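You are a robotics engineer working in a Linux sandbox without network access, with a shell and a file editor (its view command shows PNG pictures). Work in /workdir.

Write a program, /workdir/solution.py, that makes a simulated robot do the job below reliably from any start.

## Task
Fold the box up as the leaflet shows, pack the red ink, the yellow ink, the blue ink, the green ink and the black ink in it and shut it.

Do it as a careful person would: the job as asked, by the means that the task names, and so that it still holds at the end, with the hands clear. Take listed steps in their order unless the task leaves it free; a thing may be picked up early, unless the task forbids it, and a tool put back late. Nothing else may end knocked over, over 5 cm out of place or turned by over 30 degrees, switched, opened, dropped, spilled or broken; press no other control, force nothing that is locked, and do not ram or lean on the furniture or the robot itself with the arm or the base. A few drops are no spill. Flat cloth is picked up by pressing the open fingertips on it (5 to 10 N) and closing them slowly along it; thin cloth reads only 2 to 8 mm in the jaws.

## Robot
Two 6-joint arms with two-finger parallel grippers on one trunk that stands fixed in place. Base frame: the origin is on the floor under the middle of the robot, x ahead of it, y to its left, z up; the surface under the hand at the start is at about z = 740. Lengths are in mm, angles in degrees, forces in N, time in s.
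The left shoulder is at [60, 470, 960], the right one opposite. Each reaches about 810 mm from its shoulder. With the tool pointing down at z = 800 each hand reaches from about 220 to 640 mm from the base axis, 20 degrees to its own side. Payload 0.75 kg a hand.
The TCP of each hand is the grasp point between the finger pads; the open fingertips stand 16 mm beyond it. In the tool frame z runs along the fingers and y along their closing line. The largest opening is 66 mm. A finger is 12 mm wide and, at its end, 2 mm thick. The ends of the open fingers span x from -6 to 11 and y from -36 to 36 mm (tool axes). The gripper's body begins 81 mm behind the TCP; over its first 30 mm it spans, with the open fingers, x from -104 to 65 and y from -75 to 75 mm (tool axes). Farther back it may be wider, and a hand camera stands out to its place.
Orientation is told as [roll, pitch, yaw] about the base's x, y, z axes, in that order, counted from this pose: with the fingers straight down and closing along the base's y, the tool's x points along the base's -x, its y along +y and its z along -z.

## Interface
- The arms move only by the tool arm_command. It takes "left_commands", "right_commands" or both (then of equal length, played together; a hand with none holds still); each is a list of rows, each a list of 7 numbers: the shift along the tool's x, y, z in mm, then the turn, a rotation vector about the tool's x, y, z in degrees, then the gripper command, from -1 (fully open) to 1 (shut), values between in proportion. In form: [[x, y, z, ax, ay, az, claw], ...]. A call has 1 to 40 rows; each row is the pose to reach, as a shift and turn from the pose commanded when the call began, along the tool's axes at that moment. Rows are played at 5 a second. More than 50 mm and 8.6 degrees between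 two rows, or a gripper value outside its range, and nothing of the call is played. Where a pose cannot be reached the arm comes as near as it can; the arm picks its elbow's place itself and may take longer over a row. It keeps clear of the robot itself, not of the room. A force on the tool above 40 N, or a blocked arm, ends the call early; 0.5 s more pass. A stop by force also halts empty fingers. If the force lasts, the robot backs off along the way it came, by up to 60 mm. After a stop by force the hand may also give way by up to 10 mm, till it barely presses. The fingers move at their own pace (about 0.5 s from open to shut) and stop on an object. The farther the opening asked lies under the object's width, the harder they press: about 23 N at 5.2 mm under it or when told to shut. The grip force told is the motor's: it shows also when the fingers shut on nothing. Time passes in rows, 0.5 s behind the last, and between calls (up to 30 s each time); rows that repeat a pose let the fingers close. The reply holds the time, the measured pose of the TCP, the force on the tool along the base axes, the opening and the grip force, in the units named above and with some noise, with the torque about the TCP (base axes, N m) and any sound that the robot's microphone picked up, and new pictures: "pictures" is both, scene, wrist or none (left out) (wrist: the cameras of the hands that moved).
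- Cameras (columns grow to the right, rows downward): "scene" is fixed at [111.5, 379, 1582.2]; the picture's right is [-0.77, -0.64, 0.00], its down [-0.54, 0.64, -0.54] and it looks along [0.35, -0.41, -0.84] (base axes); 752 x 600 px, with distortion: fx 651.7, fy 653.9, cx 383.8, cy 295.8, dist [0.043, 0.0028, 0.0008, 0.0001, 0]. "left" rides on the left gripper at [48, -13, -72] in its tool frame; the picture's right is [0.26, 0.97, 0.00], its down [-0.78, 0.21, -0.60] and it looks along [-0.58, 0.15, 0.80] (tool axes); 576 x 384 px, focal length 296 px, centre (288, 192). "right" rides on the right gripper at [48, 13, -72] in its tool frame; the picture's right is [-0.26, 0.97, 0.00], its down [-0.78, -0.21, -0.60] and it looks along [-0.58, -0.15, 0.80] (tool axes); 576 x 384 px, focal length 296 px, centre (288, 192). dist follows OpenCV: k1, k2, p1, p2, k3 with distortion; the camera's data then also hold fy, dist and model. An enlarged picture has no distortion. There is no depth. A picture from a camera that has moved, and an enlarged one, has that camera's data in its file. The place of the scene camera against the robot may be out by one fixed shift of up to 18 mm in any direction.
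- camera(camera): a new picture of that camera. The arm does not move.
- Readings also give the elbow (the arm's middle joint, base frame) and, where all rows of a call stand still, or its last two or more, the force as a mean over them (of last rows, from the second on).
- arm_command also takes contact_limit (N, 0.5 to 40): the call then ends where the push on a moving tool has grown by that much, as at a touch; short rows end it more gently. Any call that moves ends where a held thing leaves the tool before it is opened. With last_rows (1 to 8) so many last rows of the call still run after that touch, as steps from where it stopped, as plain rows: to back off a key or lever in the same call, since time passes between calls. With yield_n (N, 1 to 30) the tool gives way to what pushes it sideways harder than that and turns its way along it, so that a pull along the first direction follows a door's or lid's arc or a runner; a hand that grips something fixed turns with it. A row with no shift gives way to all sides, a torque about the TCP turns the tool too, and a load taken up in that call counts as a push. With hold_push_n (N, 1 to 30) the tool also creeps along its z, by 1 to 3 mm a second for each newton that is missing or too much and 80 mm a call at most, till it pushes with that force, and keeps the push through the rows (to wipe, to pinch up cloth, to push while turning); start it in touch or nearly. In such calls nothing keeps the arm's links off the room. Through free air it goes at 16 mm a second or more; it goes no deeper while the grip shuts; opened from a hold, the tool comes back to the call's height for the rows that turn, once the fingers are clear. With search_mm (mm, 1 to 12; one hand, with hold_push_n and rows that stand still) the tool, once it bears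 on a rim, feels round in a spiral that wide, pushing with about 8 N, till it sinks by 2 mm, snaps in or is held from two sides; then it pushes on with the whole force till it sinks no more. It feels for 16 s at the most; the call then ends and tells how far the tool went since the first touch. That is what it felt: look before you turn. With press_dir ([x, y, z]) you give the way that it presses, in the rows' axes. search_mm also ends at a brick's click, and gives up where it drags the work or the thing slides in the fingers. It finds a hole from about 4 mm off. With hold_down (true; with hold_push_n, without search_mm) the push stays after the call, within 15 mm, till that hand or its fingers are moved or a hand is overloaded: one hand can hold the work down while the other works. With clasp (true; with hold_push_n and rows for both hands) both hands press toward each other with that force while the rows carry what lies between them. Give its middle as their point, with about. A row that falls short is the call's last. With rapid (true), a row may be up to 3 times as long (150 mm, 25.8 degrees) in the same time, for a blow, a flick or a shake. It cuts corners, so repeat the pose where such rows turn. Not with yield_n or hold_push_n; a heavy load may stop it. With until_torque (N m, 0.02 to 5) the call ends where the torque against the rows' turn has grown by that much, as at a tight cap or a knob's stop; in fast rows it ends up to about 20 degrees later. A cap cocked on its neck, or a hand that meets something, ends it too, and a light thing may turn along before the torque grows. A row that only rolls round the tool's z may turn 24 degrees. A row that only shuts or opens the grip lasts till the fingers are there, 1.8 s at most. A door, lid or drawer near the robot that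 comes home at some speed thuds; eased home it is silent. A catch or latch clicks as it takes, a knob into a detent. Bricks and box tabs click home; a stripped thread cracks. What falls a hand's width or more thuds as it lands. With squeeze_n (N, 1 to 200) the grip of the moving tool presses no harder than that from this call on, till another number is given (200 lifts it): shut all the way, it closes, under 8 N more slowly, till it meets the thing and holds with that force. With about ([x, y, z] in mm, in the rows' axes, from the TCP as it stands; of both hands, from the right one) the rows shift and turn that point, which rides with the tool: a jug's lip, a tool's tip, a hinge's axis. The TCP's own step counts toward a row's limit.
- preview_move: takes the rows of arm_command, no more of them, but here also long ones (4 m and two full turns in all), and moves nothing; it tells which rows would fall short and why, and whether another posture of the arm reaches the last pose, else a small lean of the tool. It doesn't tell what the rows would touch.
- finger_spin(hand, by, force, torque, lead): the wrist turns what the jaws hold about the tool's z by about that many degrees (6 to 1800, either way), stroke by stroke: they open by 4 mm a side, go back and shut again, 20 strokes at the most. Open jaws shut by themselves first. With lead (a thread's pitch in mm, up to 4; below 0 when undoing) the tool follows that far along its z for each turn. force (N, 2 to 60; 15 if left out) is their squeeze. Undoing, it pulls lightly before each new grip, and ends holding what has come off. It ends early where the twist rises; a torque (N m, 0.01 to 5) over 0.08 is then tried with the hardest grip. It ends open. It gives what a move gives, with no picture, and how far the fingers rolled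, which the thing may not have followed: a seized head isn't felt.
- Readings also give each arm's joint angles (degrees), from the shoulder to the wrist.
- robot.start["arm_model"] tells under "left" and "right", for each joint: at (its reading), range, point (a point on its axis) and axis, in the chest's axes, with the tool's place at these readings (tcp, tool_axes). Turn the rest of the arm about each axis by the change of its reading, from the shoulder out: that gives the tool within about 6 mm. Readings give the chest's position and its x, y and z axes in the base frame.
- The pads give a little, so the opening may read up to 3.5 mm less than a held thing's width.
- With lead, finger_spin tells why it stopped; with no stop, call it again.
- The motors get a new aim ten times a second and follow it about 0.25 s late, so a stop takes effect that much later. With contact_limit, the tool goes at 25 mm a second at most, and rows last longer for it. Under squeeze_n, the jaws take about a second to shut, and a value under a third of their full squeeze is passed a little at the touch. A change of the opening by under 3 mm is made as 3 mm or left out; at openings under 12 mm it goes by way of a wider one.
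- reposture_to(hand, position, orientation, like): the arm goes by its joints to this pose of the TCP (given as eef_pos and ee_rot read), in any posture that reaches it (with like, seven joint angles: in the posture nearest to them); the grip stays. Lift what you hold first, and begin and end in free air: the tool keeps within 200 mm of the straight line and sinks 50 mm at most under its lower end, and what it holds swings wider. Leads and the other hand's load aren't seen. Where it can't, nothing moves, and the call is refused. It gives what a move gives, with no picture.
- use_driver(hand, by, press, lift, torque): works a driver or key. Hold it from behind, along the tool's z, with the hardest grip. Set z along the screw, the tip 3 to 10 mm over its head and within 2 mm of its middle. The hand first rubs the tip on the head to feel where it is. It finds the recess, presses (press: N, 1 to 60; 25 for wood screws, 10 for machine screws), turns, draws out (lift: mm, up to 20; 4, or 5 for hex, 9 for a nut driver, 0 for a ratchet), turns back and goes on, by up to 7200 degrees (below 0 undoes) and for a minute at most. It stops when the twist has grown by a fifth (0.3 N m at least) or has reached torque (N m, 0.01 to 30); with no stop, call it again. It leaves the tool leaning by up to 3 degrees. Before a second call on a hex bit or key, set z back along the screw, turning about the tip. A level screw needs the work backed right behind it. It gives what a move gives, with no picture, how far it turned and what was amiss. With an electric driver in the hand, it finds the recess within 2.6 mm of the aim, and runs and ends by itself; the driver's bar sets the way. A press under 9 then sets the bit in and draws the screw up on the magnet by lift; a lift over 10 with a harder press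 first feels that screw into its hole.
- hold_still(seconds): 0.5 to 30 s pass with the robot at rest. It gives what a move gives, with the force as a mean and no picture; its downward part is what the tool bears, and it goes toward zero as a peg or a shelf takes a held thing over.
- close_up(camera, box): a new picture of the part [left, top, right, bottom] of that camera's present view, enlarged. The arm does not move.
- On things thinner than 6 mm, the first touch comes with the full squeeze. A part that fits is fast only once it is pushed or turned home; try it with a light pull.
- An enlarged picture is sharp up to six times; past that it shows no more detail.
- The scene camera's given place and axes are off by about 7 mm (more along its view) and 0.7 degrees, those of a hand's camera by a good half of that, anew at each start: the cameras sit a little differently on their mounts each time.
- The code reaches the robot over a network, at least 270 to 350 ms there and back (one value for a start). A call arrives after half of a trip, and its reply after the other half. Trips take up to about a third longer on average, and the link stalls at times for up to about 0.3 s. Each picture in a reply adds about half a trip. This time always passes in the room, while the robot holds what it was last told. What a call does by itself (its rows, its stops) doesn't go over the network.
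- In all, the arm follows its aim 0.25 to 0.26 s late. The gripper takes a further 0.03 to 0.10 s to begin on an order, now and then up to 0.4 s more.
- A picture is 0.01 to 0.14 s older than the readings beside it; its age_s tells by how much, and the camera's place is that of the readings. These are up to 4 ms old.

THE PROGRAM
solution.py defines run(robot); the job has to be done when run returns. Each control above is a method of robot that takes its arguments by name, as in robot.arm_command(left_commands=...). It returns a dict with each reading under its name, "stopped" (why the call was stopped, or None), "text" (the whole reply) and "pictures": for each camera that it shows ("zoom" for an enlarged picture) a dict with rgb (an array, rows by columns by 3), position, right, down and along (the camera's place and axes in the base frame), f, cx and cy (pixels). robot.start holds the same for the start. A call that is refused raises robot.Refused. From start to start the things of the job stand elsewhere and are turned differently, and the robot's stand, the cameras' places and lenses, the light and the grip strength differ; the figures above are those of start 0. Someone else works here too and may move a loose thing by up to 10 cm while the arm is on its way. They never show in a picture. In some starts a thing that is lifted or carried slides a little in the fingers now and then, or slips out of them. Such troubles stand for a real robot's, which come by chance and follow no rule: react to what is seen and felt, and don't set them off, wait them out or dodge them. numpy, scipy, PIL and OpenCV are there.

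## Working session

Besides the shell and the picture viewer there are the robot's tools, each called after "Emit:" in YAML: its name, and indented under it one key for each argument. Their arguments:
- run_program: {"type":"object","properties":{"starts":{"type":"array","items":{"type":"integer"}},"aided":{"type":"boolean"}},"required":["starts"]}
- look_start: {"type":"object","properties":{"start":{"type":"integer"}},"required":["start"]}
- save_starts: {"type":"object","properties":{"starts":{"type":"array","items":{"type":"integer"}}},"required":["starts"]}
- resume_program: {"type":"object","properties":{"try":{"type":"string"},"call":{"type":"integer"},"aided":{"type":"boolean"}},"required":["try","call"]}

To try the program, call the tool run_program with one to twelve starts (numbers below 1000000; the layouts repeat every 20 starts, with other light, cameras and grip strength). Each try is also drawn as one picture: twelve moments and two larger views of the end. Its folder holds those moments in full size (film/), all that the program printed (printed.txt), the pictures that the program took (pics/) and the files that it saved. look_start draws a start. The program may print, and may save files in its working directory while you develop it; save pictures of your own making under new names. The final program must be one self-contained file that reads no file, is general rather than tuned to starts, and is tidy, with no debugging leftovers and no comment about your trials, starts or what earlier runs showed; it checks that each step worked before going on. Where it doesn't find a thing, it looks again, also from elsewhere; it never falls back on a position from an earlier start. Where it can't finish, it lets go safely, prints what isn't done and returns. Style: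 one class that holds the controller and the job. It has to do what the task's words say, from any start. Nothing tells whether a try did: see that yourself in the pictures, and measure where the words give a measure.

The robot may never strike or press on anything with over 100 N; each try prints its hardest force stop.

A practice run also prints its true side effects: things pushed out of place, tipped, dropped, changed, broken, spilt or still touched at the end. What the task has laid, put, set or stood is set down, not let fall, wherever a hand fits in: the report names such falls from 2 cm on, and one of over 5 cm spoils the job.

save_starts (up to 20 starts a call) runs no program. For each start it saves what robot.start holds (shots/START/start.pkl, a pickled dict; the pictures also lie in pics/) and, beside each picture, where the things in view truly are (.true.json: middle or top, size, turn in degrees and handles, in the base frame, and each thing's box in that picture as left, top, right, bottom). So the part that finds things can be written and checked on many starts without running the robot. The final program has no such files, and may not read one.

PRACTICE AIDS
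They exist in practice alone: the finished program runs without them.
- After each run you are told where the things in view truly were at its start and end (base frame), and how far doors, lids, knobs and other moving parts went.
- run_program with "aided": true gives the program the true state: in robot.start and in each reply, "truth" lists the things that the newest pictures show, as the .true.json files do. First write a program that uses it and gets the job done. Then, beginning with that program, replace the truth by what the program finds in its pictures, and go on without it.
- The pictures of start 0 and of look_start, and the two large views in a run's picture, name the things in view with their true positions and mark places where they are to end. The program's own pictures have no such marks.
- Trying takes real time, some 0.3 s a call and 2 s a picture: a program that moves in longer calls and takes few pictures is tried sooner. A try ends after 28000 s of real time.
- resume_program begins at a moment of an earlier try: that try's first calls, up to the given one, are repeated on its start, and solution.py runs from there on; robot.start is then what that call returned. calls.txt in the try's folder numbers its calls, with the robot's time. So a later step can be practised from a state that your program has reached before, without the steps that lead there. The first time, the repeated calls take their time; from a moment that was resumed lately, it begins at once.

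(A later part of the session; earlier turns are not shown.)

```bash
cd /workdir/dev; cat parts/00_head* parts/05_blank* parts/10_arm*
```

```text
"""Folds a roll-end mailer box from its flat blank, packs five ink pots in it and shuts it."""
from collections import Counter, namedtuple

import cv2
import numpy as np
from scipy.ndimage import gaussian_filter, map_coordinates
from scipy.optimize import least_squares, minimize
from scipy.spatial import cKDTree
from scipy.spatial.transform import Rotation

HANDS = ("left", "right")
OTHER = {"left": "right", "right": "left"}
UP = np.array([0.0, 0.0, 1.0])

# Arm: link lengths (mm), joint limits and the lag that friction causes in each joint (degrees).
UPPER_ARM = np.array([59.55, 0.0, 300.0])
FOREARM = 300.0
WRIST_TO_TCP = 199.7
JOINT_LOW = np.array([-170.0, -100.0, 16.0, -171.0, -101.0, -171.0])
JOINT_HIGH = np.array([170.0, 68.0, 174.0, 171.0, 122.0, 171.0])
JOINT_SIGN = {"left": np.array([-1, 1, 1, -1, 1, -1]), "right": np.ones(6)}
JOINT_LAG = np.array([0.13, 0.44, 0.3, 0.14, 0.27, 0.13])
JOINT_STIFFNESS = np.array([200.0, 240.0, 300.0, 150.0, 200.0, 20.0])
NOMINAL_TOOL = np.array([[1, 0, 0, 2.3], [0, 1, 0, 0], [0, 0, 1, 16.0], [0, 0, 0, 1]])
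FULL_OPEN = 66.0
CARD = 3.0
POT_RADIUS, POT_HEIGHT = 21.0, 21.0
SETTING_TIME = 7.0
# The table's colour as logarithms of red, green and blue over green.
TABLE_TINT = np.array([-0.16, 0.0, -0.13])
# The part of the table in the arms' reach, as a grid of points.
MAP_STEP = 2.0
TABLE_MAP = np.stack(np.meshgrid(np.arange(180, 760, MAP_STEP), np.arange(-420, 420, MAP_STEP), 0.0, indexing="ij"), -1)[:, :, 0]
INKS = ("red", "yellow", "blue", "green", "black")
# Where a hand looks at the blank from: swivel, dip, roll and distance.
BLANK_LOOKOUTS = ((0, 70, 0, 230), (35, 55, 60, 170), (-40, 60, -70, 170), (0, 45, 100, 150), (20, 75, -100, 130), (-25, 50, 20, 120))
# Where a hand looks for the pots from: x, y and the azimuth of its fingers.
INK_LOOKOUTS = (("left", 430, 90, -70), ("left", 480, 200, -20), ("left", 400, -60, -80), ("left", 330, 150, -110), ("right", 440, -130, 60))
# Where the box's floor lies for each stage of the work, so that both arms reach what they need.
STATIONS = {"far side": (360, -180), "near side": (422, -180), "far ears": (355, -205), "front wall": (345, -185),
            "roll": (340, -100), "lid": (365, -80)}

# A pose of the fingertips, with the opening to have there and the force to push with.
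Waypoint = namedtuple("Waypoint", "pose opening force", defaults=(None, (0.0, 0.0, 0.0)))


def unit(v):
    v = np.asarray(v, float)
    return v / np.linalg.norm(v)


def turn(axis, degrees):
    """Rotation matrix about an axis (0, 1, 2 or a vector)."""
    x, y, z = np.eye(3)[axis] if np.isscalar(axis) else unit(axis)
    cross = np.array([[0, -z, y], [z, 0, -x], [-y, x, 0]])
    a = np.radians(degrees)
    return np.eye(3) + np.sin(a) * cross + (1 - np.cos(a)) * cross @ cross


def pose(rotation=None, position=(0, 0, 0)):
    m = np.eye(4)
    if rotation is not None:
        m[:3, :3] = rotation
    m[:3, 3] = position
    return m


def shift(x=0.0, y=0.0, z=0.0):
    return pose(None, (x, y, z))


def small_pose(v):
    """Pose from a shift (mm) and a rotation vector (degrees)."""
    return pose(Rotation.from_rotvec(v[3:6], degrees=True).as_matrix(), v[:3])


def hinge(point, axis, degrees):
    r = turn(axis, degrees)
    return pose(r, np.asarray(point) - r @ point)


def inverse(m):
    return pose(m[:3, :3].T, -m[:3, :3].T @ m[:3, 3])


def apply(m, points):
    return np.asarray(points, float) @ m[:3, :3].T + m[:3, 3]


def rotation_vector(r):
    return Rotation.from_matrix(r[:3, :3]).as_rotvec(degrees=True)


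def blend(a, b, s):
    r = Rotation.from_rotvec(s * rotation_vector(inverse(a) @ b), degrees=True).as_matrix()
    return pose(a[:3, :3] @ r, a[:3, 3] + s * (b[:3, 3] - a[:3, 3]))


def aim(position, along, closing):
    """Hand pose from the fingertips' place, the way they point and their closing line."""
    z = unit(along)
    y = unit(np.asarray(closing, float) - z * (z @ closing))
    return pose(np.column_stack([np.cross(y, z), y, z]), position)


def heading(azimuth, dip):
    """Unit vector at an azimuth, pointing down by dip degrees."""
    a, d = np.radians([azimuth, dip])
    return np.array([np.cos(a) * np.cos(d), np.sin(a) * np.cos(d), -np.sin(d)])


def facing(azimuth, dip, roll=0.0):
    """Hand attitude with the fingers along a heading; without roll they close along a level line."""
    return aim([0, 0, 0], heading(azimuth, dip), heading(azimuth + 90, 0)) @ pose(turn(2, roll))


def scooping(way, lean, tilt, finger, twist=0.0, opening=FULL_OPEN):
    """Hand pose with one open fingertip at the origin, its inner face turned against `way` and up by `lean`."""
    inward = -turn(2, twist) @ [*way, 0.0]
    face = turn(np.cross(inward, UP), lean) @ inward
    along = turn(face, tilt) @ turn(np.cross(inward, UP), lean) @ -UP
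    return aim([0, 0, 0], along, face * finger) @ shift(y=finger * opening / 2)


def block(low, high, spacing=8.0):
    """Points that fill a block."""
    axes = [np.linspace(a, b, 2 + int(abs(b - a) / spacing)) for a, b in zip(low, high)]
    return np.stack(np.meshgrid(*axes), -1).reshape(-1, 3)


def hand_shape(opening):
    """Points on the fingers and the body of a hand, from the point between the fingertips."""
    fingers = [(x, side * (opening / 2 + y), -back) for side in (-1, 1) for back in np.arange(0, 76, 4.0)
               for x in np.linspace(-4.8 - 0.34 * back, 4.8 + 0.3 * back, 3 + int(back / 12)) for y in (0.09 * back, 2.7 + 0.31 * back)]
    return np.vstack([fingers, block((-24, -75, -125), (20, 75, -97), 14), block((-22, -opening / 2 - 22, -97), (20, opening / 2 + 22, -75), 14),
                      block((-107, -24, -152), (-60, 24, -108), 16), block((20, -25, -110), (64, 25, -84), 14), block((-32, -36, -235), (28, 36, -150), 20)])


def ramp(value, low, high):
    return np.clip((value - low) / (high - low), 0, 1)


def correlation(a, b):
    a, b = a - a.mean(), b - b.mean()
    return a @ b / np.sqrt((a @ a) * (b @ b) + 1e-9)


def yaw_of(m):
    return np.degrees(np.arctan2(m[1, 0], m[0, 0]))


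def wrap(degrees):
    return (degrees + 180.0) % 360.0 - 180.0


class GiveUp(Exception):
    """A step cannot be finished."""


class OutOfReach(GiveUp):
    """A planned pose lies outside the arm's range."""


class Stopped(GiveUp):
    """The robot ended a move early."""


# The blank, lying flat. Origin: under the middle of its floor; y runs from the front to the lid.
HALF_OUTLINE = np.array([
    (0, -173.2), (33, -173.2), (34.8, -176.2), (66.3, -176.2), (68, -173.2), (86, -173.2), (89, -126.4), (89, -120.8),
    (93, -120.8), (93, -75.5), (92, -71.5), (92, -69), (95, -69), (95, -128.7), (127.8, -128.7), (138, -109), (138, -69),
    (139.8, -69), (139.8, 69), (138, 69), (138, 104.5), (128, 124.3), (95, 124.3), (95, 69), (91.5, 69), (91.5, 120.9),
    (87.6, 120.9), (87.6, 127), (95, 128.5), (105.5, 136), (117, 150.5), (127.3, 171), (127.3, 232), (87.6, 247),
    (87.6, 254.5), (82.5, 254.5), (70.7, 293.9)])
OUTLINE = np.vstack([HALF_OUTLINE, (HALF_OUTLINE * [-1, 1])[:0:-1]])
SLOTS = [np.array([(a, -63.6), (b, -63.6), (b, -68.2), (a, -68.2)]) for a, b in ((32, 69), (-69, -32))]


def edge_points(polygons, spacing, shortest=8.0):
    """Points along the polygons' sides, on the card's upper face, and the outward normals there."""
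    points, normals = [], []
    for polygon in polygons:
        for a, b in zip(polygon, np.roll(polygon, -1, 0)):
            length = np.linalg.norm(b - a)
            if length >= shortest:
                way = (b - a) / length
                for s in np.linspace(2.5, length - 2.5, max(2, int(length / spacing))):
                    points.append([*(a + way * s), CARD])
                    normals.append([way[1], -way[0], 0.0])
    return np.array(points), np.array(normals)


def mirrored(half):
    return np.vstack([half, (np.array(half) * [-1, 1])[::-1]])


def side_panels(name, s):
    flip = lambda points: (np.array(points, float) * [s, 1])[::s]
    return {
        f"{name} side": ("floor", (91.5 * s, 0), (s, 0), flip([(91.5, -69), (139.8, -69), (139.8, 69), (91.5, 69)])),
        f"{name} front ear": (f"{name} side", (116 * s, -68), (0, -1), flip([(95, -68), (95, -128.7), (127.8, -128.7), (138, -109), (138, -68)])),
        f"{name} back ear": (f"{name} side", (116 * s, 68), (0, 1), flip([(95, 68), (138, 68), (138, 104.5), (128, 124.3), (95, 124.3)])),
        f"{name} wing": ("lid", (86.7 * s, 200), (s, 0), flip([(86.7, 127), (95, 128.5), (105.5, 136), (117, 150.5), (127.3, 171), (127.3, 232), (86.7, 247)])),
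    }


# Each panel: its parent, a point on its crease, the way it extends from there, and its outline.
PANELS = {
    "floor": (None, (0, 0), (1, 0), mirrored([(91.5, -71.5), (91.5, 71.5)])),
    "front wall": ("floor", (0, -71.5), (0, -1), mirrored([(93, -119.6), (93, -71.5)])),
    "wall top": ("front wall", (0, -119.6), (0, -1), mirrored([(89, -126.4), (89, -119.6)])),
    "inner wall": ("wall top", (0, -126.4), (0, -1), mirrored([(33, -173.2), (34.8, -176.2), (66.3, -176.2), (68, -173.2), (86, -173.2), (89, -126.4)])),
    "back wall": ("floor", (0, 71.5), (0, 1), mirrored([(91.5, 71.5), (91.5, 119.5)])),
    "lid": ("back wall", (0, 119.5), (0, 1), mirrored([(86.7, 119.5), (86.7, 253)])),
    "flap": ("lid", (0, 253), (0, 1), mirrored([(82.9, 253), (70.7, 293.9)])),
    **side_panels("near", 1), **side_panels("far", -1)}


def panel_poses(angles):
    """Where each panel lies in the box's frame, for the creases' angles (0 where none is given)."""
    poses = {"floor": np.eye(4)}
    for name, (parent, point, way, _) in PANELS.items():
        if parent:
            poses[name] = poses[parent] @ hinge([*point, CARD / 2], np.cross([*way, 0], UP), angles.get(name, 0.0))
    return poses


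def panel_map():
    """The flat blank at one pixel to the millimetre, with each panel's number."""
    image = np.full((2 * MAP_CENTRE, 2 * MAP_CENTRE), -1, np.int16)
    for number, (_, _, _, outline) in enumerate(PANELS.values()):
        cv2.fillPoly(image, [np.round(outline + MAP_CENTRE).astype(np.int32)], number)
    return image


def panel_edges():
    """Points on all panels' edges, their outward normals, their panels and the creases they lie on (else 0)."""
    rows = []
    for number, (name, (_, _, _, outline)) in enumerate(PANELS.items()):
        points, normals = edge_points([outline] + SLOTS * (name == "floor"), 4.0, 4.5)
        points[:, 2], crease = CARD / 2, np.zeros(len(points), int)
        for other, (child, (parent, point, way, shape)) in enumerate(PANELS.items()):
            if parent and name in (parent, child):
                along = np.array([way[1], way[0]])
                crease[(np.abs((points[:, :2] - point) @ way) < 1.5) & (points[:, :2] @ along > (shape @ along).min())
                       & (points[:, :2] @ along < (shape @ along).max())] = other
        rows.append((points, normals, np.full(len(points), number), crease))
    return [np.concatenate(column) for column in zip(*rows)]


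def moved_by(name):
    """The creases that a panel hangs on."""
    return [name] + moved_by(PANELS[name][0]) if PANELS[name][0] else []


MAP_CENTRE = 300
PANEL_MAP = panel_map()
EDGE_POINTS, EDGE_NORMALS, EDGE_PANELS, EDGE_CREASES = panel_edges()
CREASES = list(PANELS)[1:]
RANGES = {"back wall": (0, 98), "lid": (-11, 100), "front wall": (0, 98)}
HANGS_ON = np.array([[crease in moved_by(name) for crease in CREASES] for name in PANELS])
SIDES, ENDS = {1: "near", -1: "far"}, {1: "back", -1: "front"}
# The angles of the tray's creases once the tabs are in their slots.
LOCKED = {"front wall": 90.0, "wall top": 82.0, "inner wall": 98.0, "near side": 89.0, "far side": 89.0, "near front ear": 90.0, "far front ear": 90.0}

# The left hand's way in rolling the front wall: the three creases' angles, its lean, opening and push, and its gap to the card.
BENDING = ((48, 4, 3, 40, 30, 0, 6), (60, 9, 7, 36, 30, 2, 3), (70, 15, 12, 32, 32, 3, 3), (80, 22, 17, 28, 36, 4, 3),
           (88, 30, 24, 25, 40, 5, 2), (91, 45, 40, 25, 42, 7, 1))
EASING = ((90, 30, 5, 25, 40, 0, 3), (65, 25, 5, 30, 34, 0, 4), (48, 25, 5, 30, 34, 0, 12))
ROLLING = ((60, 32, 6, 28, 34, 1, 3), (72, 40, 7, 26, 38, 2, 3), (80, 50, 8, 25, 44, 3, 2), (82, 68, 10, 22, 50, 4, 1),
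           (83, 88, 12, 18, 54, 5), (84, 94, 35, 12, 48, 6), (86, 94, 58, 6, 40, 6))
# And on from there till it pinches the wall: its inner fingertip's y and z, its opening, lean and force.
PINCHING = ((-44, 21, 40, 3, (0, -2, 0)), (-39, 14, 40, 0, (0, 2, -3)), (-39, 7, 40, 0, (0, 0, -1)), (-48, 7, 30, 0, (0, -3, 0)),
            (-56, 7, 19, 0, (0, -2, 0)), (-64, 7, 2))
# The pots' places in the box.
SEATS = ((42, 28), (-42, 28), (42, -26), (-42, -26), (0, 1))


class InkBoxPacker:
    """The controller of both arms and the job."""

    def __init__(self, robot):
        self.robot = robot
        self.reading = robot.start
        chest = np.array(robot.start["chest position"])
        self.shoulder = {h: chest + robot.start["arm_model"][h]["point"][1] for h in HANDS}
        self.offset = {h: np.zeros(6) for h in HANDS}
        self.tool = {h: NOMINAL_TOOL for h in HANDS}
        self.mount = {h: inverse(self.read_tcp(h)) @ self.camera_pose(robot.start["pictures"][h]) for h in HANDS}
        self.command = {h: self.read_tcp(h) for h in HANDS}
        self.goal = {h: self.read_joints(h) for h in HANDS}
        self.lead = {h: np.zeros(6) for h in HANDS}
        self.force = {h: np.zeros(3) for h in HANDS}
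        self.opening = {h: FULL_OPEN for h in HANDS}
        self.scene = {k: v for k, v in robot.start["pictures"]["scene"].items() if k != "rgb"}
        self.scene_pose = self.camera_pose(self.scene)
        self.balance = {camera: (0.02, np.zeros(3, np.float32)) for camera in (*HANDS, "scene")}
        self.table = 740.0
        self.box, self.angles, self.set_creases = None, {}, set()
        self.holding, self.wall_grip = {h: None for h in HANDS}, None
        self.inks, self.packed, self.clicks = {}, set(), 0
        self.bare = np.zeros(TABLE_MAP.shape[:2], np.uint8)

    # ---------------------------------------------------------------- kinematics

    def read_tcp(self, hand):
        r = Rotation.from_euler("xyz", self.reading[hand + "_ee_rot"], degrees=True).as_matrix()
        return pose(r @ np.diag([-1.0, 1.0, -1.0]), self.reading[hand + "_eef_pos"])

    def read_joints(self, hand):
        coarse = np.array(self.reading[hand + "_joint angles"])[[0, 1, 3, 4, 5, 6]] * JOINT_SIGN[hand]
        fine = self.solve_joints(hand, self.read_tcp(hand), coarse)
        return fine if fine is not None and np.abs(fine - coarse).max() < 0.5 else coarse

    def links(self, hand, q):
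        """Elbow, wrist and the pose of the TCP for the joint angles q."""
        r = turn(2, q[0]) @ turn(1, q[1])
        elbow = self.shoulder[hand] + r @ UPPER_ARM
        r = r @ turn(1, q[2])
        wrist = elbow + FOREARM * r[:, 2]
        r = r @ turn(2, q[3]) @ turn(1, q[4]) @ turn(2, q[5])
        return elbow, wrist, pose(r, wrist + WRIST_TO_TCP * r[:, 2])

    def solve_joints(self, hand, tcp, near):
        """The joint angles nearest to `near` that give this TCP pose, or None."""
        w = tcp[:3, 3] - WRIST_TO_TCP * tcp[:3, 2] - self.shoulder[hand]
        span, upper = np.linalg.norm(w), np.linalg.norm(UPPER_ARM)
        if not 60.0 < span < upper + FOREARM:
            return None
        waist = np.degrees(np.arctan2(w[1], w[0]))
        lean = np.arctan2(np.hypot(w[0], w[1]), w[2])
        first = lean - np.arccos((upper**2 + span**2 - FOREARM**2) / (2 * upper * span))
        second = np.degrees(lean + np.arccos((FOREARM**2 + span**2 - upper**2) / (2 * FOREARM * span)))
        first = np.degrees(first - np.arctan2(UPPER_ARM[0], UPPER_ARM[2]))
        r = (turn(2, waist) @ turn(1, second)).T @ tcp[:3, :3]
        wrist = np.degrees([np.arctan2(r[1, 2], r[0, 2]), np.arccos(np.clip(r[2, 2], -1, 1)),
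                            np.arctan2(r[2, 1], -r[2, 0])])
        options = [near[3:] + wrap(o - near[3:]) for o in (wrist, wrist * [1, -1, 1] + [180, 0, 180])]
        return np.r_[waist, first, second - first, min(options, key=lambda o: np.abs(o - near[3:]).sum())]

    def hand_at(self, hand, q):
        """True pose of the point between the fingertips for the joint readings q."""
        return self.links(hand, q + self.offset[hand])[2] @ self.tool[hand]

    def joints_for(self, hand, target, near):
        q = self.solve_joints(hand, target @ inverse(self.tool[hand]), near + self.offset[hand])
        if q is not None:
            q = q - self.offset[hand]
            if np.all(q > JOINT_LOW) and np.all(q < JOINT_HIGH):
                return q
        raise OutOfReach(f"the {hand} hand cannot reach {np.round(target[:3, 3])}")

    def where(self, hand):
        return self.hand_at(hand, self.read_joints(hand))

    def target(self, hand):
        return self.hand_at(hand, self.goal[hand])

    def give(self, hand, q):
        """How far the joints sag under the arm's weight, and how far friction makes them lag (degrees)."""
        elbow, wrist, tcp = self.links(hand, q)
        outward = heading(q[0], 0.0)
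        load = outward @ (elbow - self.shoulder[hand] + 0.62 * (wrist - elbow) + 0.1 * (tcp[:3, 3] - wrist)) / 1000.0
        return np.array([0, 0.19 + 3.14 * load, 0.34, 0, 0.07, 0]), JOINT_LAG + [0, 1.87 * max(load, 0.0), 0, 0, 0, 0]

    def strain(self, hand, q, force):
        """How far the joints' aims must lie beyond q for the fingertips to push with this force."""
        elbow, wrist, _ = self.links(hand, q)
        r, axes = np.eye(3), []
        for axis, angle in zip((2, 1, 1, 2, 1, 2), q):
            axes.append(r[:, axis])
            r = r @ turn(axis, angle)
        levers = (self.hand_at(hand, q)[:3, 3] - np.array([self.shoulder[hand]] * 2 + [elbow] + [wrist] * 3)) / 1000.0
        return np.degrees((np.cross(axes, levers) @ force) / JOINT_STIFFNESS)

    # ---------------------------------------------------------------- motion

    def plan(self, hand, waypoints, step):
        """Rows of (joint angles, opening, force) along straight lines through the waypoints."""
        q, opening, force = self.goal[hand], self.opening[hand], self.force[hand]
        here, rows = self.hand_at(hand, q), []
        for point in waypoints:
            point = point if isinstance(point, Waypoint) else Waypoint(point)
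            wider = 0.0 if point.opening is None else point.opening - opening
            harder = np.asarray(point.force, float) - force
            way = inverse(here) @ point.pose
            count = int(np.ceil(max(np.linalg.norm(way[:3, 3]) / step, np.linalg.norm(rotation_vector(way)) / min(5.5, 0.5 * step),
                                    np.linalg.norm(harder) / 6.0, 0.5)))
            for s in np.arange(1, count + 1) / count:
                q = self.joints_for(hand, blend(here, point.pose, s), q)
                rows.append((q, opening + s * wider, force + s * harder))
            here, (_, opening, force) = point.pose, rows[-1]
        return rows

    def plan_swing(self, hand, target, opening=None):
        """Rows straight through joint space to the target, for long moves in free air."""
        start, end, count = self.goal[hand], self.posture(hand, target), 1
        while True:
            qs = [start + (end - start) * i / count for i in range(count + 1)]
            tcps = [self.links(hand, q)[2] for q in qs]
            ways = [inverse(a) @ b for a, b in zip(tcps, tcps[1:])]
            excess = max(max(np.linalg.norm(w[:3, 3]) / 28.0, np.linalg.norm(rotation_vector(w)) / 6.0) for w in ways)
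            excess = max(excess, np.abs(end - start).max() / count / 10.0)
            if excess <= 1.0:
                return [(q, self.opening[hand] if opening is None else opening, np.zeros(3)) for q in qs[1:]]
            count = max(count + 1, int(count * excess))

    def posture(self, hand, target):
        """Joint angles for a pose, with the wrist bent downward."""
        q = self.solve_joints(hand, target @ inverse(self.tool[hand]), np.array([0, 0, 0, 0, 90.0, 0]))
        if q is None:
            raise OutOfReach(f"the {hand} hand cannot reach {np.round(target[:3, 3])}")
        if q[4] < 0:
            q[3:] = wrap(q[3:] * [1, -1, 1] + [180, 0, 180])
        return self.joints_for(hand, target, q)

    def play(self, plans, **options):
        """Plays planned rows, with each joint aimed ahead by its sag, lag and strain."""
        count = max(len(rows) for rows in plans.values())
        plans = {h: rows + rows[-1:] * (count - len(rows)) for h, rows in plans.items()}
        for first in range(0, count, 40):
            commands = {}
            for hand, rows in plans.items():
                origin, commands[hand + "_commands"] = inverse(self.command[hand]), []
                for q, opening, force in rows[first:first + 40]:
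                    sag, lag = self.give(hand, q)
                    aimed = q + self.strain(hand, q, force)
                    change = aimed - self.goal[hand] - self.strain(hand, self.goal[hand], self.force[hand])
                    self.lead[hand] = np.clip(self.lead[hand] + 3.0 * change, -lag, lag)
                    self.goal[hand], self.opening[hand], self.force[hand] = q, opening, force
                    wanted = self.links(hand, aimed + self.lead[hand] - sag)[2]
                    way = inverse(self.command[hand]) @ wanted
                    length = max(1.0, np.linalg.norm(way[:3, 3]) / 46.0, np.linalg.norm(rotation_vector(way)) / 8.0)
                    self.command[hand] = blend(self.command[hand], wanted, 1.0 / length)
                    row = origin @ self.command[hand]
                    claw = float(np.clip(1.0 - 2.0 * opening / FULL_OPEN, -1.0, 1.0))
                    commands[hand + "_commands"].append([*map(float, row[:3, 3]), *map(float, rotation_vector(row)), claw])
            self.note(self.robot.arm_command(**commands, **options))
            if self.reading["stopped"] or "short by" in self.reading["text"]:
                for hand in HANDS:
                    self.goal[hand], self.command[hand], self.force[hand] = self.read_joints(hand), self.read_tcp(hand), np.zeros(3)
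                raise Stopped(self.reading["stopped"] or "a row fell short")

    def move(self, hand, *waypoints, step=24.0, **options):
        return self.play({hand: self.plan(hand, waypoints, step)}, **options)

    def swing(self, hand, target, opening=None):
        return self.play({hand: self.plan_swing(hand, target, opening)})

    def grip(self, hand, opening, rows=3, **options):
        return self.play({hand: [(self.goal[hand], opening, self.force[hand])] * rows}, **options)

    def wait(self, seconds):
        self.note(self.robot.hold_still(seconds=seconds))

    def note(self, reply):
        self.reading = reply
        self.clicks += sum(line.count("click") for line in reply["text"].splitlines() if line.startswith("heard"))

    def anchor(self, hand):
        """Sends the arm to its goal as an absolute pose, so that the pose which rows count from is known."""
        q = self.goal[hand] - self.give(hand, self.goal[hand])[0]
        self.command[hand], self.lead[hand] = self.links(hand, q)[2], np.zeros(6)
        angles = Rotation.from_matrix(self.command[hand][:3, :3] @ np.diag([-1.0, 1.0, -1.0])).as_euler("xyz", degrees=True)
        self.note(self.robot.reposture_to(hand=hand, position=self.command[hand][:3, 3].tolist(), orientation=angles.tolist(),
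                                          like=np.insert(q * JOINT_SIGN[hand], 2, 0.0).tolist()))

    def within_reach(self, hand, target):
        """The pose, drawn toward the shoulder as far as the arm needs it to be."""
        wrist = apply(target @ inverse(self.tool[hand]), [0, 0, -WRIST_TO_TCP]) - self.shoulder[hand]
        excess = np.hypot(*wrist[:2]) - np.sqrt(max(592.0**2 - wrist[2] ** 2, 1.0))
        return shift(*(-max(excess, 0.0) * unit(wrist[:2]))) @ target

    def at_ease(self, hand, target):
        """Whether the arm reaches a pose with room to spare and with its wrist well bent."""
        try:
            q = self.posture(hand, target)
        except OutOfReach:
            return False
        return q[2] > 38.0 and q[4] > 16.0 and np.all(q > JOINT_LOW + 5) and np.all(q < JOINT_HIGH - 5)

    def raised(self, hand, target, height):
        """The pose lifted to a height over the table."""
        lift = self.table + height - target[2, 3]
        return self.within_reach(hand, shift(z=lift) @ target) if lift > 0 else target

    def rise(self, hand, height):
        return Waypoint(self.raised(hand, self.target(hand), height))

    def travel(self, hand, target, opening=None, height=120.0):
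        """Takes a hand up, over and down to a pose."""
        self.let_go(hand)
        if self.target(hand)[2, 3] < self.table + height - 10:
            self.move(hand, self.rise(hand, height))
        self.swing(hand, self.raised(hand, target, height), opening)
        if self.table + height > target[2, 3] + 1:
            self.move(hand, target)

    def park(self, hand):
        """Takes a hand out to its own side, clear of the work."""
        target = shift(330, np.sign(self.shoulder[hand][1]) * 430, self.table + 260) @ facing(0, 90)
        if np.linalg.norm(self.target(hand)[:3, 3] - target[:3, 3]) > 30:
            self.travel(hand, target, FULL_OPEN, 190)
```

```bash
cd /workdir/dev; cat parts/20_cam* parts/30_calib* parts/40_track*
```

```text
    # ---------------------------------------------------------------- cameras

    @staticmethod
    def camera_pose(picture):
        u, _, v = np.linalg.svd(np.column_stack([picture["right"], picture["down"], picture["along"]]))
        return pose(u @ v, picture["position"])

    @staticmethod
    def project(view, points, camera=None):
        """Pixels and depths of points in a view."""
        p = apply(inverse(view["pose"] if camera is None else camera), points)
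        depth = np.maximum(p[..., 2], 1.0)
        x, y = p[..., 0] / depth, p[..., 1] / depth
        if "dist" in view:
            k1, k2, p1, p2, k3 = view["dist"]
            r = np.minimum(x * x + y * y, 1.0)
            scale = 1 + r * (k1 + r * (k2 + r * k3))
            x, y = x * scale + 2 * p1 * x * y + p2 * (r + 2 * x * x), y * scale + p1 * (r + 2 * y * y) + 2 * p2 * x * y
        return np.stack([view["cx"] + view["f"] * x, view["cy"] + view.get("fy", view["f"]) * y], -1), p[..., 2]

    @staticmethod
    def sample(image, pixels, order=1):
        return map_coordinates(image, [pixels[..., 1] - 0.5, pixels[..., 0] - 0.5], order=order, mode="nearest")

    @staticmethod
    def lookup(image, pixels):
        """All channels of an image at pixels, given as an array of rows of points."""
        if not pixels.size:
            return np.zeros(pixels.shape[:-1] + image.shape[2:], np.float32)
        return cv2.remap(image, np.clip(pixels - 0.5, -9, 9000).astype(np.float32), None, cv2.INTER_LINEAR, borderValue=(0, 0, 1, 0))

    def develop(self, camera, view):
        """Balances a picture's colours on the green table and marks card, table and robot in it."""
        level = np.log(gaussian_filter(view["rgb"].astype(np.float32), (0.8, 0.8, 0)) + 6.0)
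        tint = level - level[..., 1:2]
        green = (tint[..., 0] < -0.06) & (tint[..., 0] > -0.35) & (np.abs(tint[..., 2] + 0.12) < 0.2) & (level[..., 1] > 4.5)
        if green.mean() > self.balance[camera][0]:
            self.balance[camera] = green.mean(), (np.median(tint[green], 0) - TABLE_TINT).astype(np.float32)
        view["level"] = level = level - self.balance[camera][1]
        red, blue, light = level[..., 0] - level[..., 1], level[..., 2] - level[..., 1], level.mean(2)
        robot = (light < 4.45) & (blue > -0.22) & (red > -0.08) | (light < 3.55)
        robot = cv2.morphologyEx(robot.astype(np.uint8), cv2.MORPH_OPEN, np.ones((7, 7)))
        if camera in HANDS:
            for side in (-1, 1):
                corners = [(x, side * (view["opening"] / 2 + y), -back) for back in (0, 72)
                           for x in (-4.8 - 0.35 * back, 4.8 + 0.3 * back) for y in (0.09 * back, 2.7 + 0.31 * back)]
                pixels = self.project(view, corners, inverse(self.tool[camera]) @ self.mount[camera])[0]
                cv2.fillConvexPoly(robot, cv2.convexHull(pixels.astype(np.int32)), 1)
        robot = cv2.dilate(robot, np.ones((5, 5)))
        card = ramp(red, -0.08, 0.1) * ramp(blue, -0.05, -0.11) * (1 - robot)
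        table = ramp(red, -0.06, -0.1) * (light > 3.9) * (1 - robot)
        view["clues"] = np.dstack([card, light, robot, table]).astype(np.float32)
        return view

    def hand_view(self, hand):
        """A picture from a hand at rest, with the camera's calibrated pose."""
        reply = self.robot.camera(camera=hand)
        if hand + "_eef_pos" in reply:
            self.note(reply)
        q = self.read_joints(hand)
        return self.develop(hand, dict(reply["pictures"][hand], hand=hand, joints=q, opening=self.reading[hand + "_opening"],
                                       pose=self.links(hand, q + self.offset[hand])[2] @ self.mount[hand]))

    def scene_view(self, points=None):
        """The scene camera's picture, enlarged to the given points if there are any."""
        if points is None:
            return self.develop("scene", dict(self.robot.camera(camera="scene")["pictures"]["scene"], pose=self.scene_pose))
        pixels, _ = self.project(self.scene, points, self.scene_pose)
        low = np.clip(pixels.min(0), 0, [700, 550]).astype(int)
        high = np.clip(pixels.max(0), low + 50, [752, 600]).astype(int)
        reply = self.robot.close_up(camera="scene", box=[*map(int, low), *map(int, high)])
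        return self.develop("scene", dict(reply["pictures"]["zoom"], pose=self.scene_pose))

    def in_picture(self, view, pixels, depth):
        rows, columns = view["rgb"].shape[:2]
        return (depth > 20) & np.all((pixels > 3) & (pixels < [columns - 3, rows - 3]), -1)

    # ---------------------------------------------------------------- calibration on the flat blank

    def match_outline(self, view, camera, box, reach):
        """Finds the blank's edges within `reach` pixels of where they are expected."""
        points, normals = edge_points([OUTLINE] + SLOTS, 5.0)
        pixels, depth = self.project(view, apply(box, points), camera)
        along = self.project(view, apply(box, points + np.cross(UP, normals)), camera)[0] - pixels
        out = along[:, ::-1] * [-1, 1] / np.maximum(np.linalg.norm(along, axis=1, keepdims=True), 1e-6)
        steps = np.arange(-reach, reach + 0.1, 0.25)
        probes = pixels[:, None] + out[:, None] * steps[:, None]
        image = np.exp(view["level"][..., 0]) if reach < 6 else 300.0 * (view["level"][..., 0] - view["level"][..., 1])
        drop = self.sample(image, probes - 0.7 * out[:, None]) - self.sample(image, probes + 0.7 * out[:, None])
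        drop[self.lookup(view["clues"], probes)[..., 2] > 0] = 0
        best = drop.argmax(1)
        seen = self.in_picture(view, pixels, depth) & (self.lookup(view["clues"], pixels[None])[0, :, 2] == 0)
        found = seen & (drop.max(1) > 8) & (best > 0) & (best < len(steps) - 1)
        return points[found], (pixels + out * steps[best][:, None])[found], out[found], seen.sum()

    def edge_errors(self, view, camera, box, match):
        points, pixels, out, _ = match
        return ((self.project(view, apply(box, points), camera)[0] - pixels) * out).sum(1)

    def fit_camera(self, view, box, search):
        """The camera pose at which the flat blank looks as in the view, and the share of its edges that agree."""
        points, normals = edge_points([OUTLINE], 8.0, 20.0)
        probes = apply(box, [points - 7 * normals, points + 7 * normals])
        cardness = gaussian_filter(view["clues"][..., 0] - view["clues"][..., 3], 3.0)

        def contrast(trial):
            pixels, depth = self.project(view, probes, trial)
            inner, outer = self.lookup(cardness, pixels)
            return (inner - outer)[self.in_picture(view, pixels, depth).all(0)].sum()

        grid = np.linspace(-search, search, 15)
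        camera = max((view["pose"] @ small_pose([0, 0, 0, a, b, c]) for a in grid for b in grid for c in grid[1::3]), key=contrast)
        for reach in (16, 12, 8, 8, 5, 3, 2):
            match = self.match_outline(view, camera, box, reach)
            fit = least_squares(lambda x: np.r_[self.edge_errors(view, camera @ small_pose(x), box, match), x / [10, 10, 10, 3, 3, 3]],
                                np.zeros(6), loss="cauchy", f_scale=max(0.5, reach / 5))
            camera = camera @ small_pose(fit.x)
        good = np.abs(fit.fun[:-6]) < 1.0
        return camera, tuple(part[good] for part in match[:3]) + (match[3],), good.sum() / max(match[3], 60)

    def fit_fingers(self, views, camera):
        """The camera's pose in the fingertips' frame, from the open fingers' silhouette."""
        image = np.max([v["rgb"] for v in views], axis=(0, 3)).astype(np.float32)
        image = cv2.resize(image, None, fx=4, fy=4, interpolation=cv2.INTER_CUBIC)
        low, high = cv2.erode(image, np.ones((25, 25))), cv2.dilate(image, np.ones((25, 25)))
        finger = ((image < np.where(high - low > 50, (low + high) / 2, 85)) & (low < 70)).astype(np.uint8)
        distance = (cv2.distanceTransform(1 - finger, cv2.DIST_L2, 0) - cv2.distanceTransform(finger, cv2.DIST_L2, 0)) / 4
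        points = []
        for side in (-1, 1):
            for back in np.linspace(1, 20, 10):
                points += [(4.78 + 0.246 * back, side * (35.68 + 0.296 * back), -back),
                           (-4.78 - 0.353 * back, side * (33 + 0.095 * back), -back)]
            points += [(x, side * 33, 0) for x in np.linspace(-3.8, 3.8, 10)]
        x = np.zeros(3)
        for scale in (10, 3, 0.5):
            x = least_squares(lambda v: self.sample(distance, 4 * self.project(views[0], points, shift(*v) @ camera)[0]),
                              x, loss="soft_l1", f_scale=scale).x
        return shift(*x) @ camera

    def solve_calibration(self, views, blank, mounts, on_tips):
        """Sets the joint offsets, the camera mounts and the blank's pose that explain all views; gives the error in pixels."""
        def unpack(x):
            arms = {h: (x[12 * i:12 * i + 6], mounts[h] @ small_pose(x[12 * i + 6:12 * i + 12])) for i, h in enumerate(HANDS)}
            return arms, blank @ small_pose([*x[24:27], 0, 0, x[27]])

        def errors(x):
            arms, box = unpack(x)
            parts = [x / spread]
            for view in views:
                offset, mount = arms[view["hand"]]
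                parts.append(0.15 * self.edge_errors(view, self.links(view["hand"], view["joints"] + offset)[2] @ mount, box, view["match"]))
            return np.concatenate(parts)

        spread = np.r_[np.tile([1, 1.5, 1.5, 3, 3, 4, 1, 1, 1, 0.5, 0.5, 0.5], 2), 25, 25, 1, 4]
        fit = least_squares(errors, np.zeros(len(spread)), method="lm")
        arms, self.box = unpack(fit.x)
        for hand, (offset, mount) in arms.items():
            self.offset[hand], self.mount[hand], self.tool[hand] = offset, mount, mount @ inverse(on_tips[hand])
        return np.sqrt(np.mean(fit.fun[len(spread):] ** 2)) / 0.15

    def find_blank(self):
        """Searches the table for the flat blank with the scene camera, and failing that with each hand's camera."""
        middle = pose(turn(2, 180), [400, -160, self.table])
        for hand in (None, "right", "left"):
            if hand:
                azimuth = -np.sign(self.shoulder[hand][1]) * 65.0
                self.travel(hand, shift(*middle[:3, 3] - 300 * heading(azimuth, 70)) @ facing(azimuth, 50), FULL_OPEN)
                self.wait(0.5)
            view = self.hand_view(hand) if hand else self.scene_view()
            self.box = self.fit_box([view], self.search_pose([view], middle, {}, 198, 57, 9), {}, {})[0]
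            if hand:
                self.park(hand)
            if self.fit_camera(view, self.box, 3)[2] > 0.6:
                return
        raise GiveUp("the flat box cannot be found")

    def view_blank(self, hand, swivel, dip, roll, distance):
        """A picture of the blank from one side, with its edges matched if they can be."""
        side = -np.sign(self.shoulder[hand][1])
        centre = apply(self.box, [0, 30 * side - 10, 0])
        outward = np.degrees(np.arctan2(*(centre - self.shoulder[hand])[1::-1]))
        target = facing(outward + side * swivel, dip, side * roll)
        target[:3, 3] = centre - distance * unit(target[:3, :3] @ [-0.35, 0, 1])
        self.swing(hand, self.within_reach(hand, self.raised(hand, target, 85)))
        self.wait(0.5)
        view = self.hand_view(hand)
        _, view["match"], view["share"] = self.fit_camera(view, self.box, 6 if self.offset[hand].any() else 12)
        return view

    def calibrate(self):
        """Learns where the fingertips and all three cameras truly are, from pictures of the flat blank."""
        mounts = dict(self.mount)
        on_tips = {h: inverse(self.tool[h]) @ mounts[h] for h in HANDS}
        for _ in range(3):
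            self.find_blank()
            blank, views = self.box, []
            before = inverse(self.fit_camera(self.scene_view(), blank, 3)[0]) @ blank
            for hand in HANDS:
                self.offset[hand], pictures = np.zeros(6), []
                for lookout in BLANK_LOOKOUTS:
                    pictures.append(self.view_blank(hand, *lookout))
                    if pictures[-1]["share"] > 0.5:
                        views.append(pictures[-1])
                        self.solve_calibration(views, blank, mounts, on_tips)
                self.park(hand)
                on_tips[hand] = self.fit_fingers(pictures, on_tips[hand])
                mounts[hand] = NOMINAL_TOOL @ on_tips[hand]
            if min(sum(view["hand"] == h for view in views) for h in HANDS) < 4:
                continue
            error = self.solve_calibration(views, blank, mounts, on_tips)
            camera, _, share = self.fit_camera(self.scene_view(apply(self.box, np.c_[1.3 * OUTLINE, 0 * OUTLINE[:, 0]])), self.box, 3)
            moved = inverse(before) @ inverse(camera) @ self.box
            self.log("calibration", error, share, [round(v["share"], 2) for v in views], moved[:3, 3], rotation_vector(moved), self.offset, self.box[:3, 3])
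            if error < 3.0 and share > 0.6 and np.linalg.norm(moved[:2, 3]) < 4.0 and abs(yaw_of(moved)) < 1.5:
                self.scene_pose, self.table = camera, self.box[2, 3]
                return
        raise GiveUp("the cameras do not agree on where the box lies")

    # ---------------------------------------------------------------- finding the box in any state of folding

    def visible_edges(self, view, box, angles):
        """The box's edge points that a camera sees: place, way out across the edge, panel, and whether card lies behind."""
        poses = box @ np.array(list(panel_poses(angles).values()))
        use = np.array([True] + [abs(angles.get(name, 0.0)) > 30 for name in CREASES])[EDGE_CREASES]
        panel, eye = EDGE_PANELS[use], view["pose"][:3, 3]
        points = np.einsum("nij,nj->ni", poses[panel, :3, :3], EDGE_POINTS[use]) + poses[panel, :3, 3]
        normals, faces = np.einsum("nij,nj->ni", poses[panel, :3, :3], EDGE_NORMALS[use]), poses[panel, :3, 2]
        distance = np.linalg.norm(points - eye, axis=1, keepdims=True)
        out = np.cross(np.cross(faces, normals), (points - eye) / distance)
        slant = np.linalg.norm(out, axis=1, keepdims=True)
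        out *= np.where((out * normals).sum(1, keepdims=True) < 0, -1, 1) / np.maximum(slant, 1e-6)
        points += faces * np.sign((out * faces).sum(1, keepdims=True)) * CARD / 2
        origins = np.einsum("pji,pj->pi", poses[:, :3, :3], eye - poses[:, :3, 3])[:, None]
        rays = ((points + out - eye) / distance) @ poses[:, :3, :3]
        lengths = (CARD / 2 - origins[..., 2]) / np.where(np.abs(rays[..., 2]) < 1e-6, 1e-6, rays[..., 2])
        cells = np.clip(origins[..., :2] + lengths[..., None] * rays[..., :2] + MAP_CENTRE + 0.5, 0, 2 * MAP_CENTRE - 1).astype(int)
        hit = (PANEL_MAP[cells[..., 1], cells[..., 0]] == np.arange(len(poses))[:, None]) & (lengths > 0)
        nearest = np.where(hit, lengths, np.inf).min(0)
        keep = (nearest > distance[:, 0] - 4.0) & (slant[:, 0] > 0.3) & self.in_picture(view, *self.project(view, points))
        return points[keep], out[keep], panel[keep], np.isfinite(nearest[keep])

    def edge_profiles(self, view, edges, reach):
        """How much the picture looks like each edge at offsets of up to `reach` mm across it; NaN where the robot hides it."""
        points, out, _, inner = edges
        pixels = self.project(view, points)[0]
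        steps = np.arange(-reach - 2.0, reach + 2.1, 0.5)
        probes = pixels[:, None] + (self.project(view, points + out)[0] - pixels)[:, None] * steps[:, None]
        card, light, hidden, table = np.moveaxis(self.lookup(view["clues"], probes), -1, 0)
        rim = (card[:, :-8] + card[:, 2:-6] - card[:, 6:-2] - card[:, 8:]) / 2
        fold = np.abs(light[:, 2:-6] - light[:, 6:-2]) / 0.3
        likeness = np.where(inner[:, None], np.maximum(rim, 0.8 * np.tanh(fold)), rim) - 0.5 * table[:, :-8]
        return steps[4:-4], np.where((hidden[:, :-8] + hidden[:, 8:] > 0.5) & (table[:, :-8] < 0.5), np.nan, likeness)

    def support(self, views, box, angles, slack=2.0):
        """For each edge point in sight, its panel and how well the pictures show it (-0.5 to 1)."""
        panels, values = [], []
        for view in views:
            edges = self.visible_edges(view, box, angles)
            likeness = self.edge_profiles(view, edges, slack)[1].max(1)
            panels.append(edges[2][~np.isnan(likeness)])
            values.append(likeness[~np.isnan(likeness)])
        return np.concatenate(panels), np.concatenate(values)

    def search_pose(self, views, box, angles, span, swivel, step):
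        """The place within `span` mm and `swivel` degrees at which the box's silhouette fits best."""
        shifts, turns = np.arange(-span, span + 0.1, step), np.arange(-swivel, swivel + 0.1, step / 3.0)
        grid = np.stack(np.meshgrid(shifts, shifts, 0.0), -1).reshape(-1, 3)
        scores = -0.01 * np.linalg.norm(grid, axis=1) - 0.03 * np.abs(turns)[:, None]
        for view in views:
            points, out, _, inner = self.visible_edges(view, box, angles)
            for way, sign in ((-0.8 * step, 1), (0.8 * step, -1)):
                probes = (points + way * out)[~inner][::max(2, int(step / 2))]
                for row, angle in enumerate(turns if len(probes) else ()):
                    clues = self.lookup(view["clues"], self.project(view, apply(hinge(box[:3, 3], 2, angle), probes) + grid[:, None])[0])
                    scores[row] += sign * (clues[..., 0] - clues[..., 3]).sum(1)
        row, column = np.unravel_index(scores.argmax(), scores.shape)
        return shift(*grid[column]) @ hinge(box[:3, 3], 2, turns[row]) @ box

    def search_angle(self, views, box, angles, name, low, high):
        """The angle of one crease at which the pictures show the box best."""
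        options = np.arange(low, high, 2.0 if name in ("back wall", "lid", "front wall") else 4.0)
        scores = [(self.support(views, box, {**angles, name: a}, 2.5)[1] - 0.3).sum() - 0.03 * abs(a - angles.get(name, 0.0)) for a in options]
        return options[np.argmax(scores)]

    def refine(self, views, box, angles, reaches):
        """Fits the box's place and its creases to the edges nearby; each camera may be a little off."""
        start, first = box, np.array([angles.get(name, 0.0) for name in CREASES])
        spread = np.r_[8.0, 8.0, 3.0, np.where((first == 0) | [name in self.set_creases for name in CREASES], 0.05, 6.0), np.repeat([view.get("doubt", 1.5) for view in views], 3)]
        x = np.zeros(len(spread))
        for reach in reaches:
            poses = panel_poses(angles)
            axes = np.array([(box @ poses[name])[:3, :3] @ np.cross([*PANELS[name][2], 0], UP) for name in CREASES])
            pivots = np.array([apply(box @ poses[name], [*PANELS[name][1], CARD / 2]) for name in CREASES])
            rows, errors, weights = [], [], []
            for number, view in enumerate(views):
                columns = slice(3 + len(CREASES) + 3 * number, 6 + len(CREASES) + 3 * number)
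                view = dict(view, pose=shift(*x[columns]) @ view["pose"])
                points, out, panel, inner = edges = self.visible_edges(view, box, angles)
                steps, likeness = self.edge_profiles(view, edges, reach)
                likeness = np.nan_to_num(likeness) * np.exp(-0.5 * (steps / reach) ** 2)
                peak = np.maximum(likeness - 0.8 * likeness.max(1, keepdims=True), 0) * (np.abs(steps - steps[likeness.argmax(1)][:, None]) < 2)
                row = np.zeros((len(points), len(x)))
                row[:, :2], row[:, columns] = out[:, :2], -out
                row[:, 2] = np.radians(np.cross(points - box[:3, 3], out)[:, 2])
                row[:, 3:3 + len(CREASES)] = np.radians((np.cross(points[:, None] - pivots, out[:, None]) * axes).sum(2)) * HANGS_ON[panel]
                rows.append(row)
                errors.append(peak @ steps / np.maximum(peak.sum(1), 1e-6))
                weights.append(np.clip(likeness.max(1) - 0.25, 0, 1) * np.where(inner, 0.15, 0.4))
            rows, errors, weights, change = np.vstack(rows), np.concatenate(errors), np.concatenate(weights), np.zeros(len(x))
            for _ in range(4):
                weighted = rows.T * (weights / (1 + ((errors - rows @ change) / (0.3 * reach + 0.3)) ** 2))
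                change = np.linalg.solve(weighted @ rows + np.diag(spread**-2.0), weighted @ errors - x / spread**2)
            x += change
            box = shift(x[0], x[1]) @ hinge(start[:3, 3], 2, x[2]) @ start
            angles = {name: a + d for name, a, d in zip(CREASES, first, x[3:]) if a != 0}
        return box, angles

    def fit_box(self, views, box, angles, creases):
        """The box's place and angles, searching the given creases over their ranges; and the share of edges that agree."""
        box = self.search_pose(views, box, angles, 12.0, 5.0, 3.0)
        for name, (low, high) in creases.items():
            angles = {**angles, name: self.search_angle(views, box, angles, name, low, high)}
        box, angles = self.refine(views, box, angles, (6, 5, 4, 3, 3, 2, 2))
        values = self.support(views, box, angles)[1]
        return box, angles, (values > 0.35).sum() / max(len(values), 100)

    def find_box(self, *names):
        """Looks at the box with all free cameras, and searches the angles of the named creases anew. Tells how far it had moved."""
        self.wait(0.5)
        corners = np.vstack([apply(panel, np.c_[PANELS[name][3], 0 * PANELS[name][3][:, 0]]) for name, panel in panel_poses(self.angles).items()])
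        views = [self.hand_view(h) for h in HANDS if self.holding[h] is None and np.linalg.norm(self.target(h)[:3, 3] - self.box[:3, 3]) < 400]
        views.append(self.scene_view(apply(self.box, block(corners.min(0) - 20, corners.max(0) + 30, 500))))
        creases = {name: RANGES.get(name, (0, 120)) for name in names}
        box, angles, share = self.fit_box(views, self.box, self.angles, creases)
        if share < 0.75:
            loose = {name: RANGES.get(name, (0, 120)) for name in CREASES if name in angles and name not in self.set_creases}
            options = [(box, angles, share), self.fit_box(views, box, angles, {**loose, **creases})]
            if options[1][2] < 0.75:
                start = self.search_pose(views + [self.scene_view()], self.box, self.angles, 126, 45, 9)
                options.append(self.fit_box(views, start, self.angles, creases))
            box, angles, share = max(options, key=lambda option: (self.support(views, *option[:2])[1] - 0.3).sum())
        self.log_box(box, angles, share, names)
        if share < 0.55:
            raise GiveUp("the box is not seen well enough")
        way, self.box, self.angles = inverse(self.box) @ box, box, angles
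        return np.linalg.norm(way[:2, 3]) + 2.5 * abs(yaw_of(way))

    def check_box(self):
        """Looks at the box just before a hand goes to it."""
        if self.find_box() > 25.0:
            raise GiveUp("the box has moved")
```

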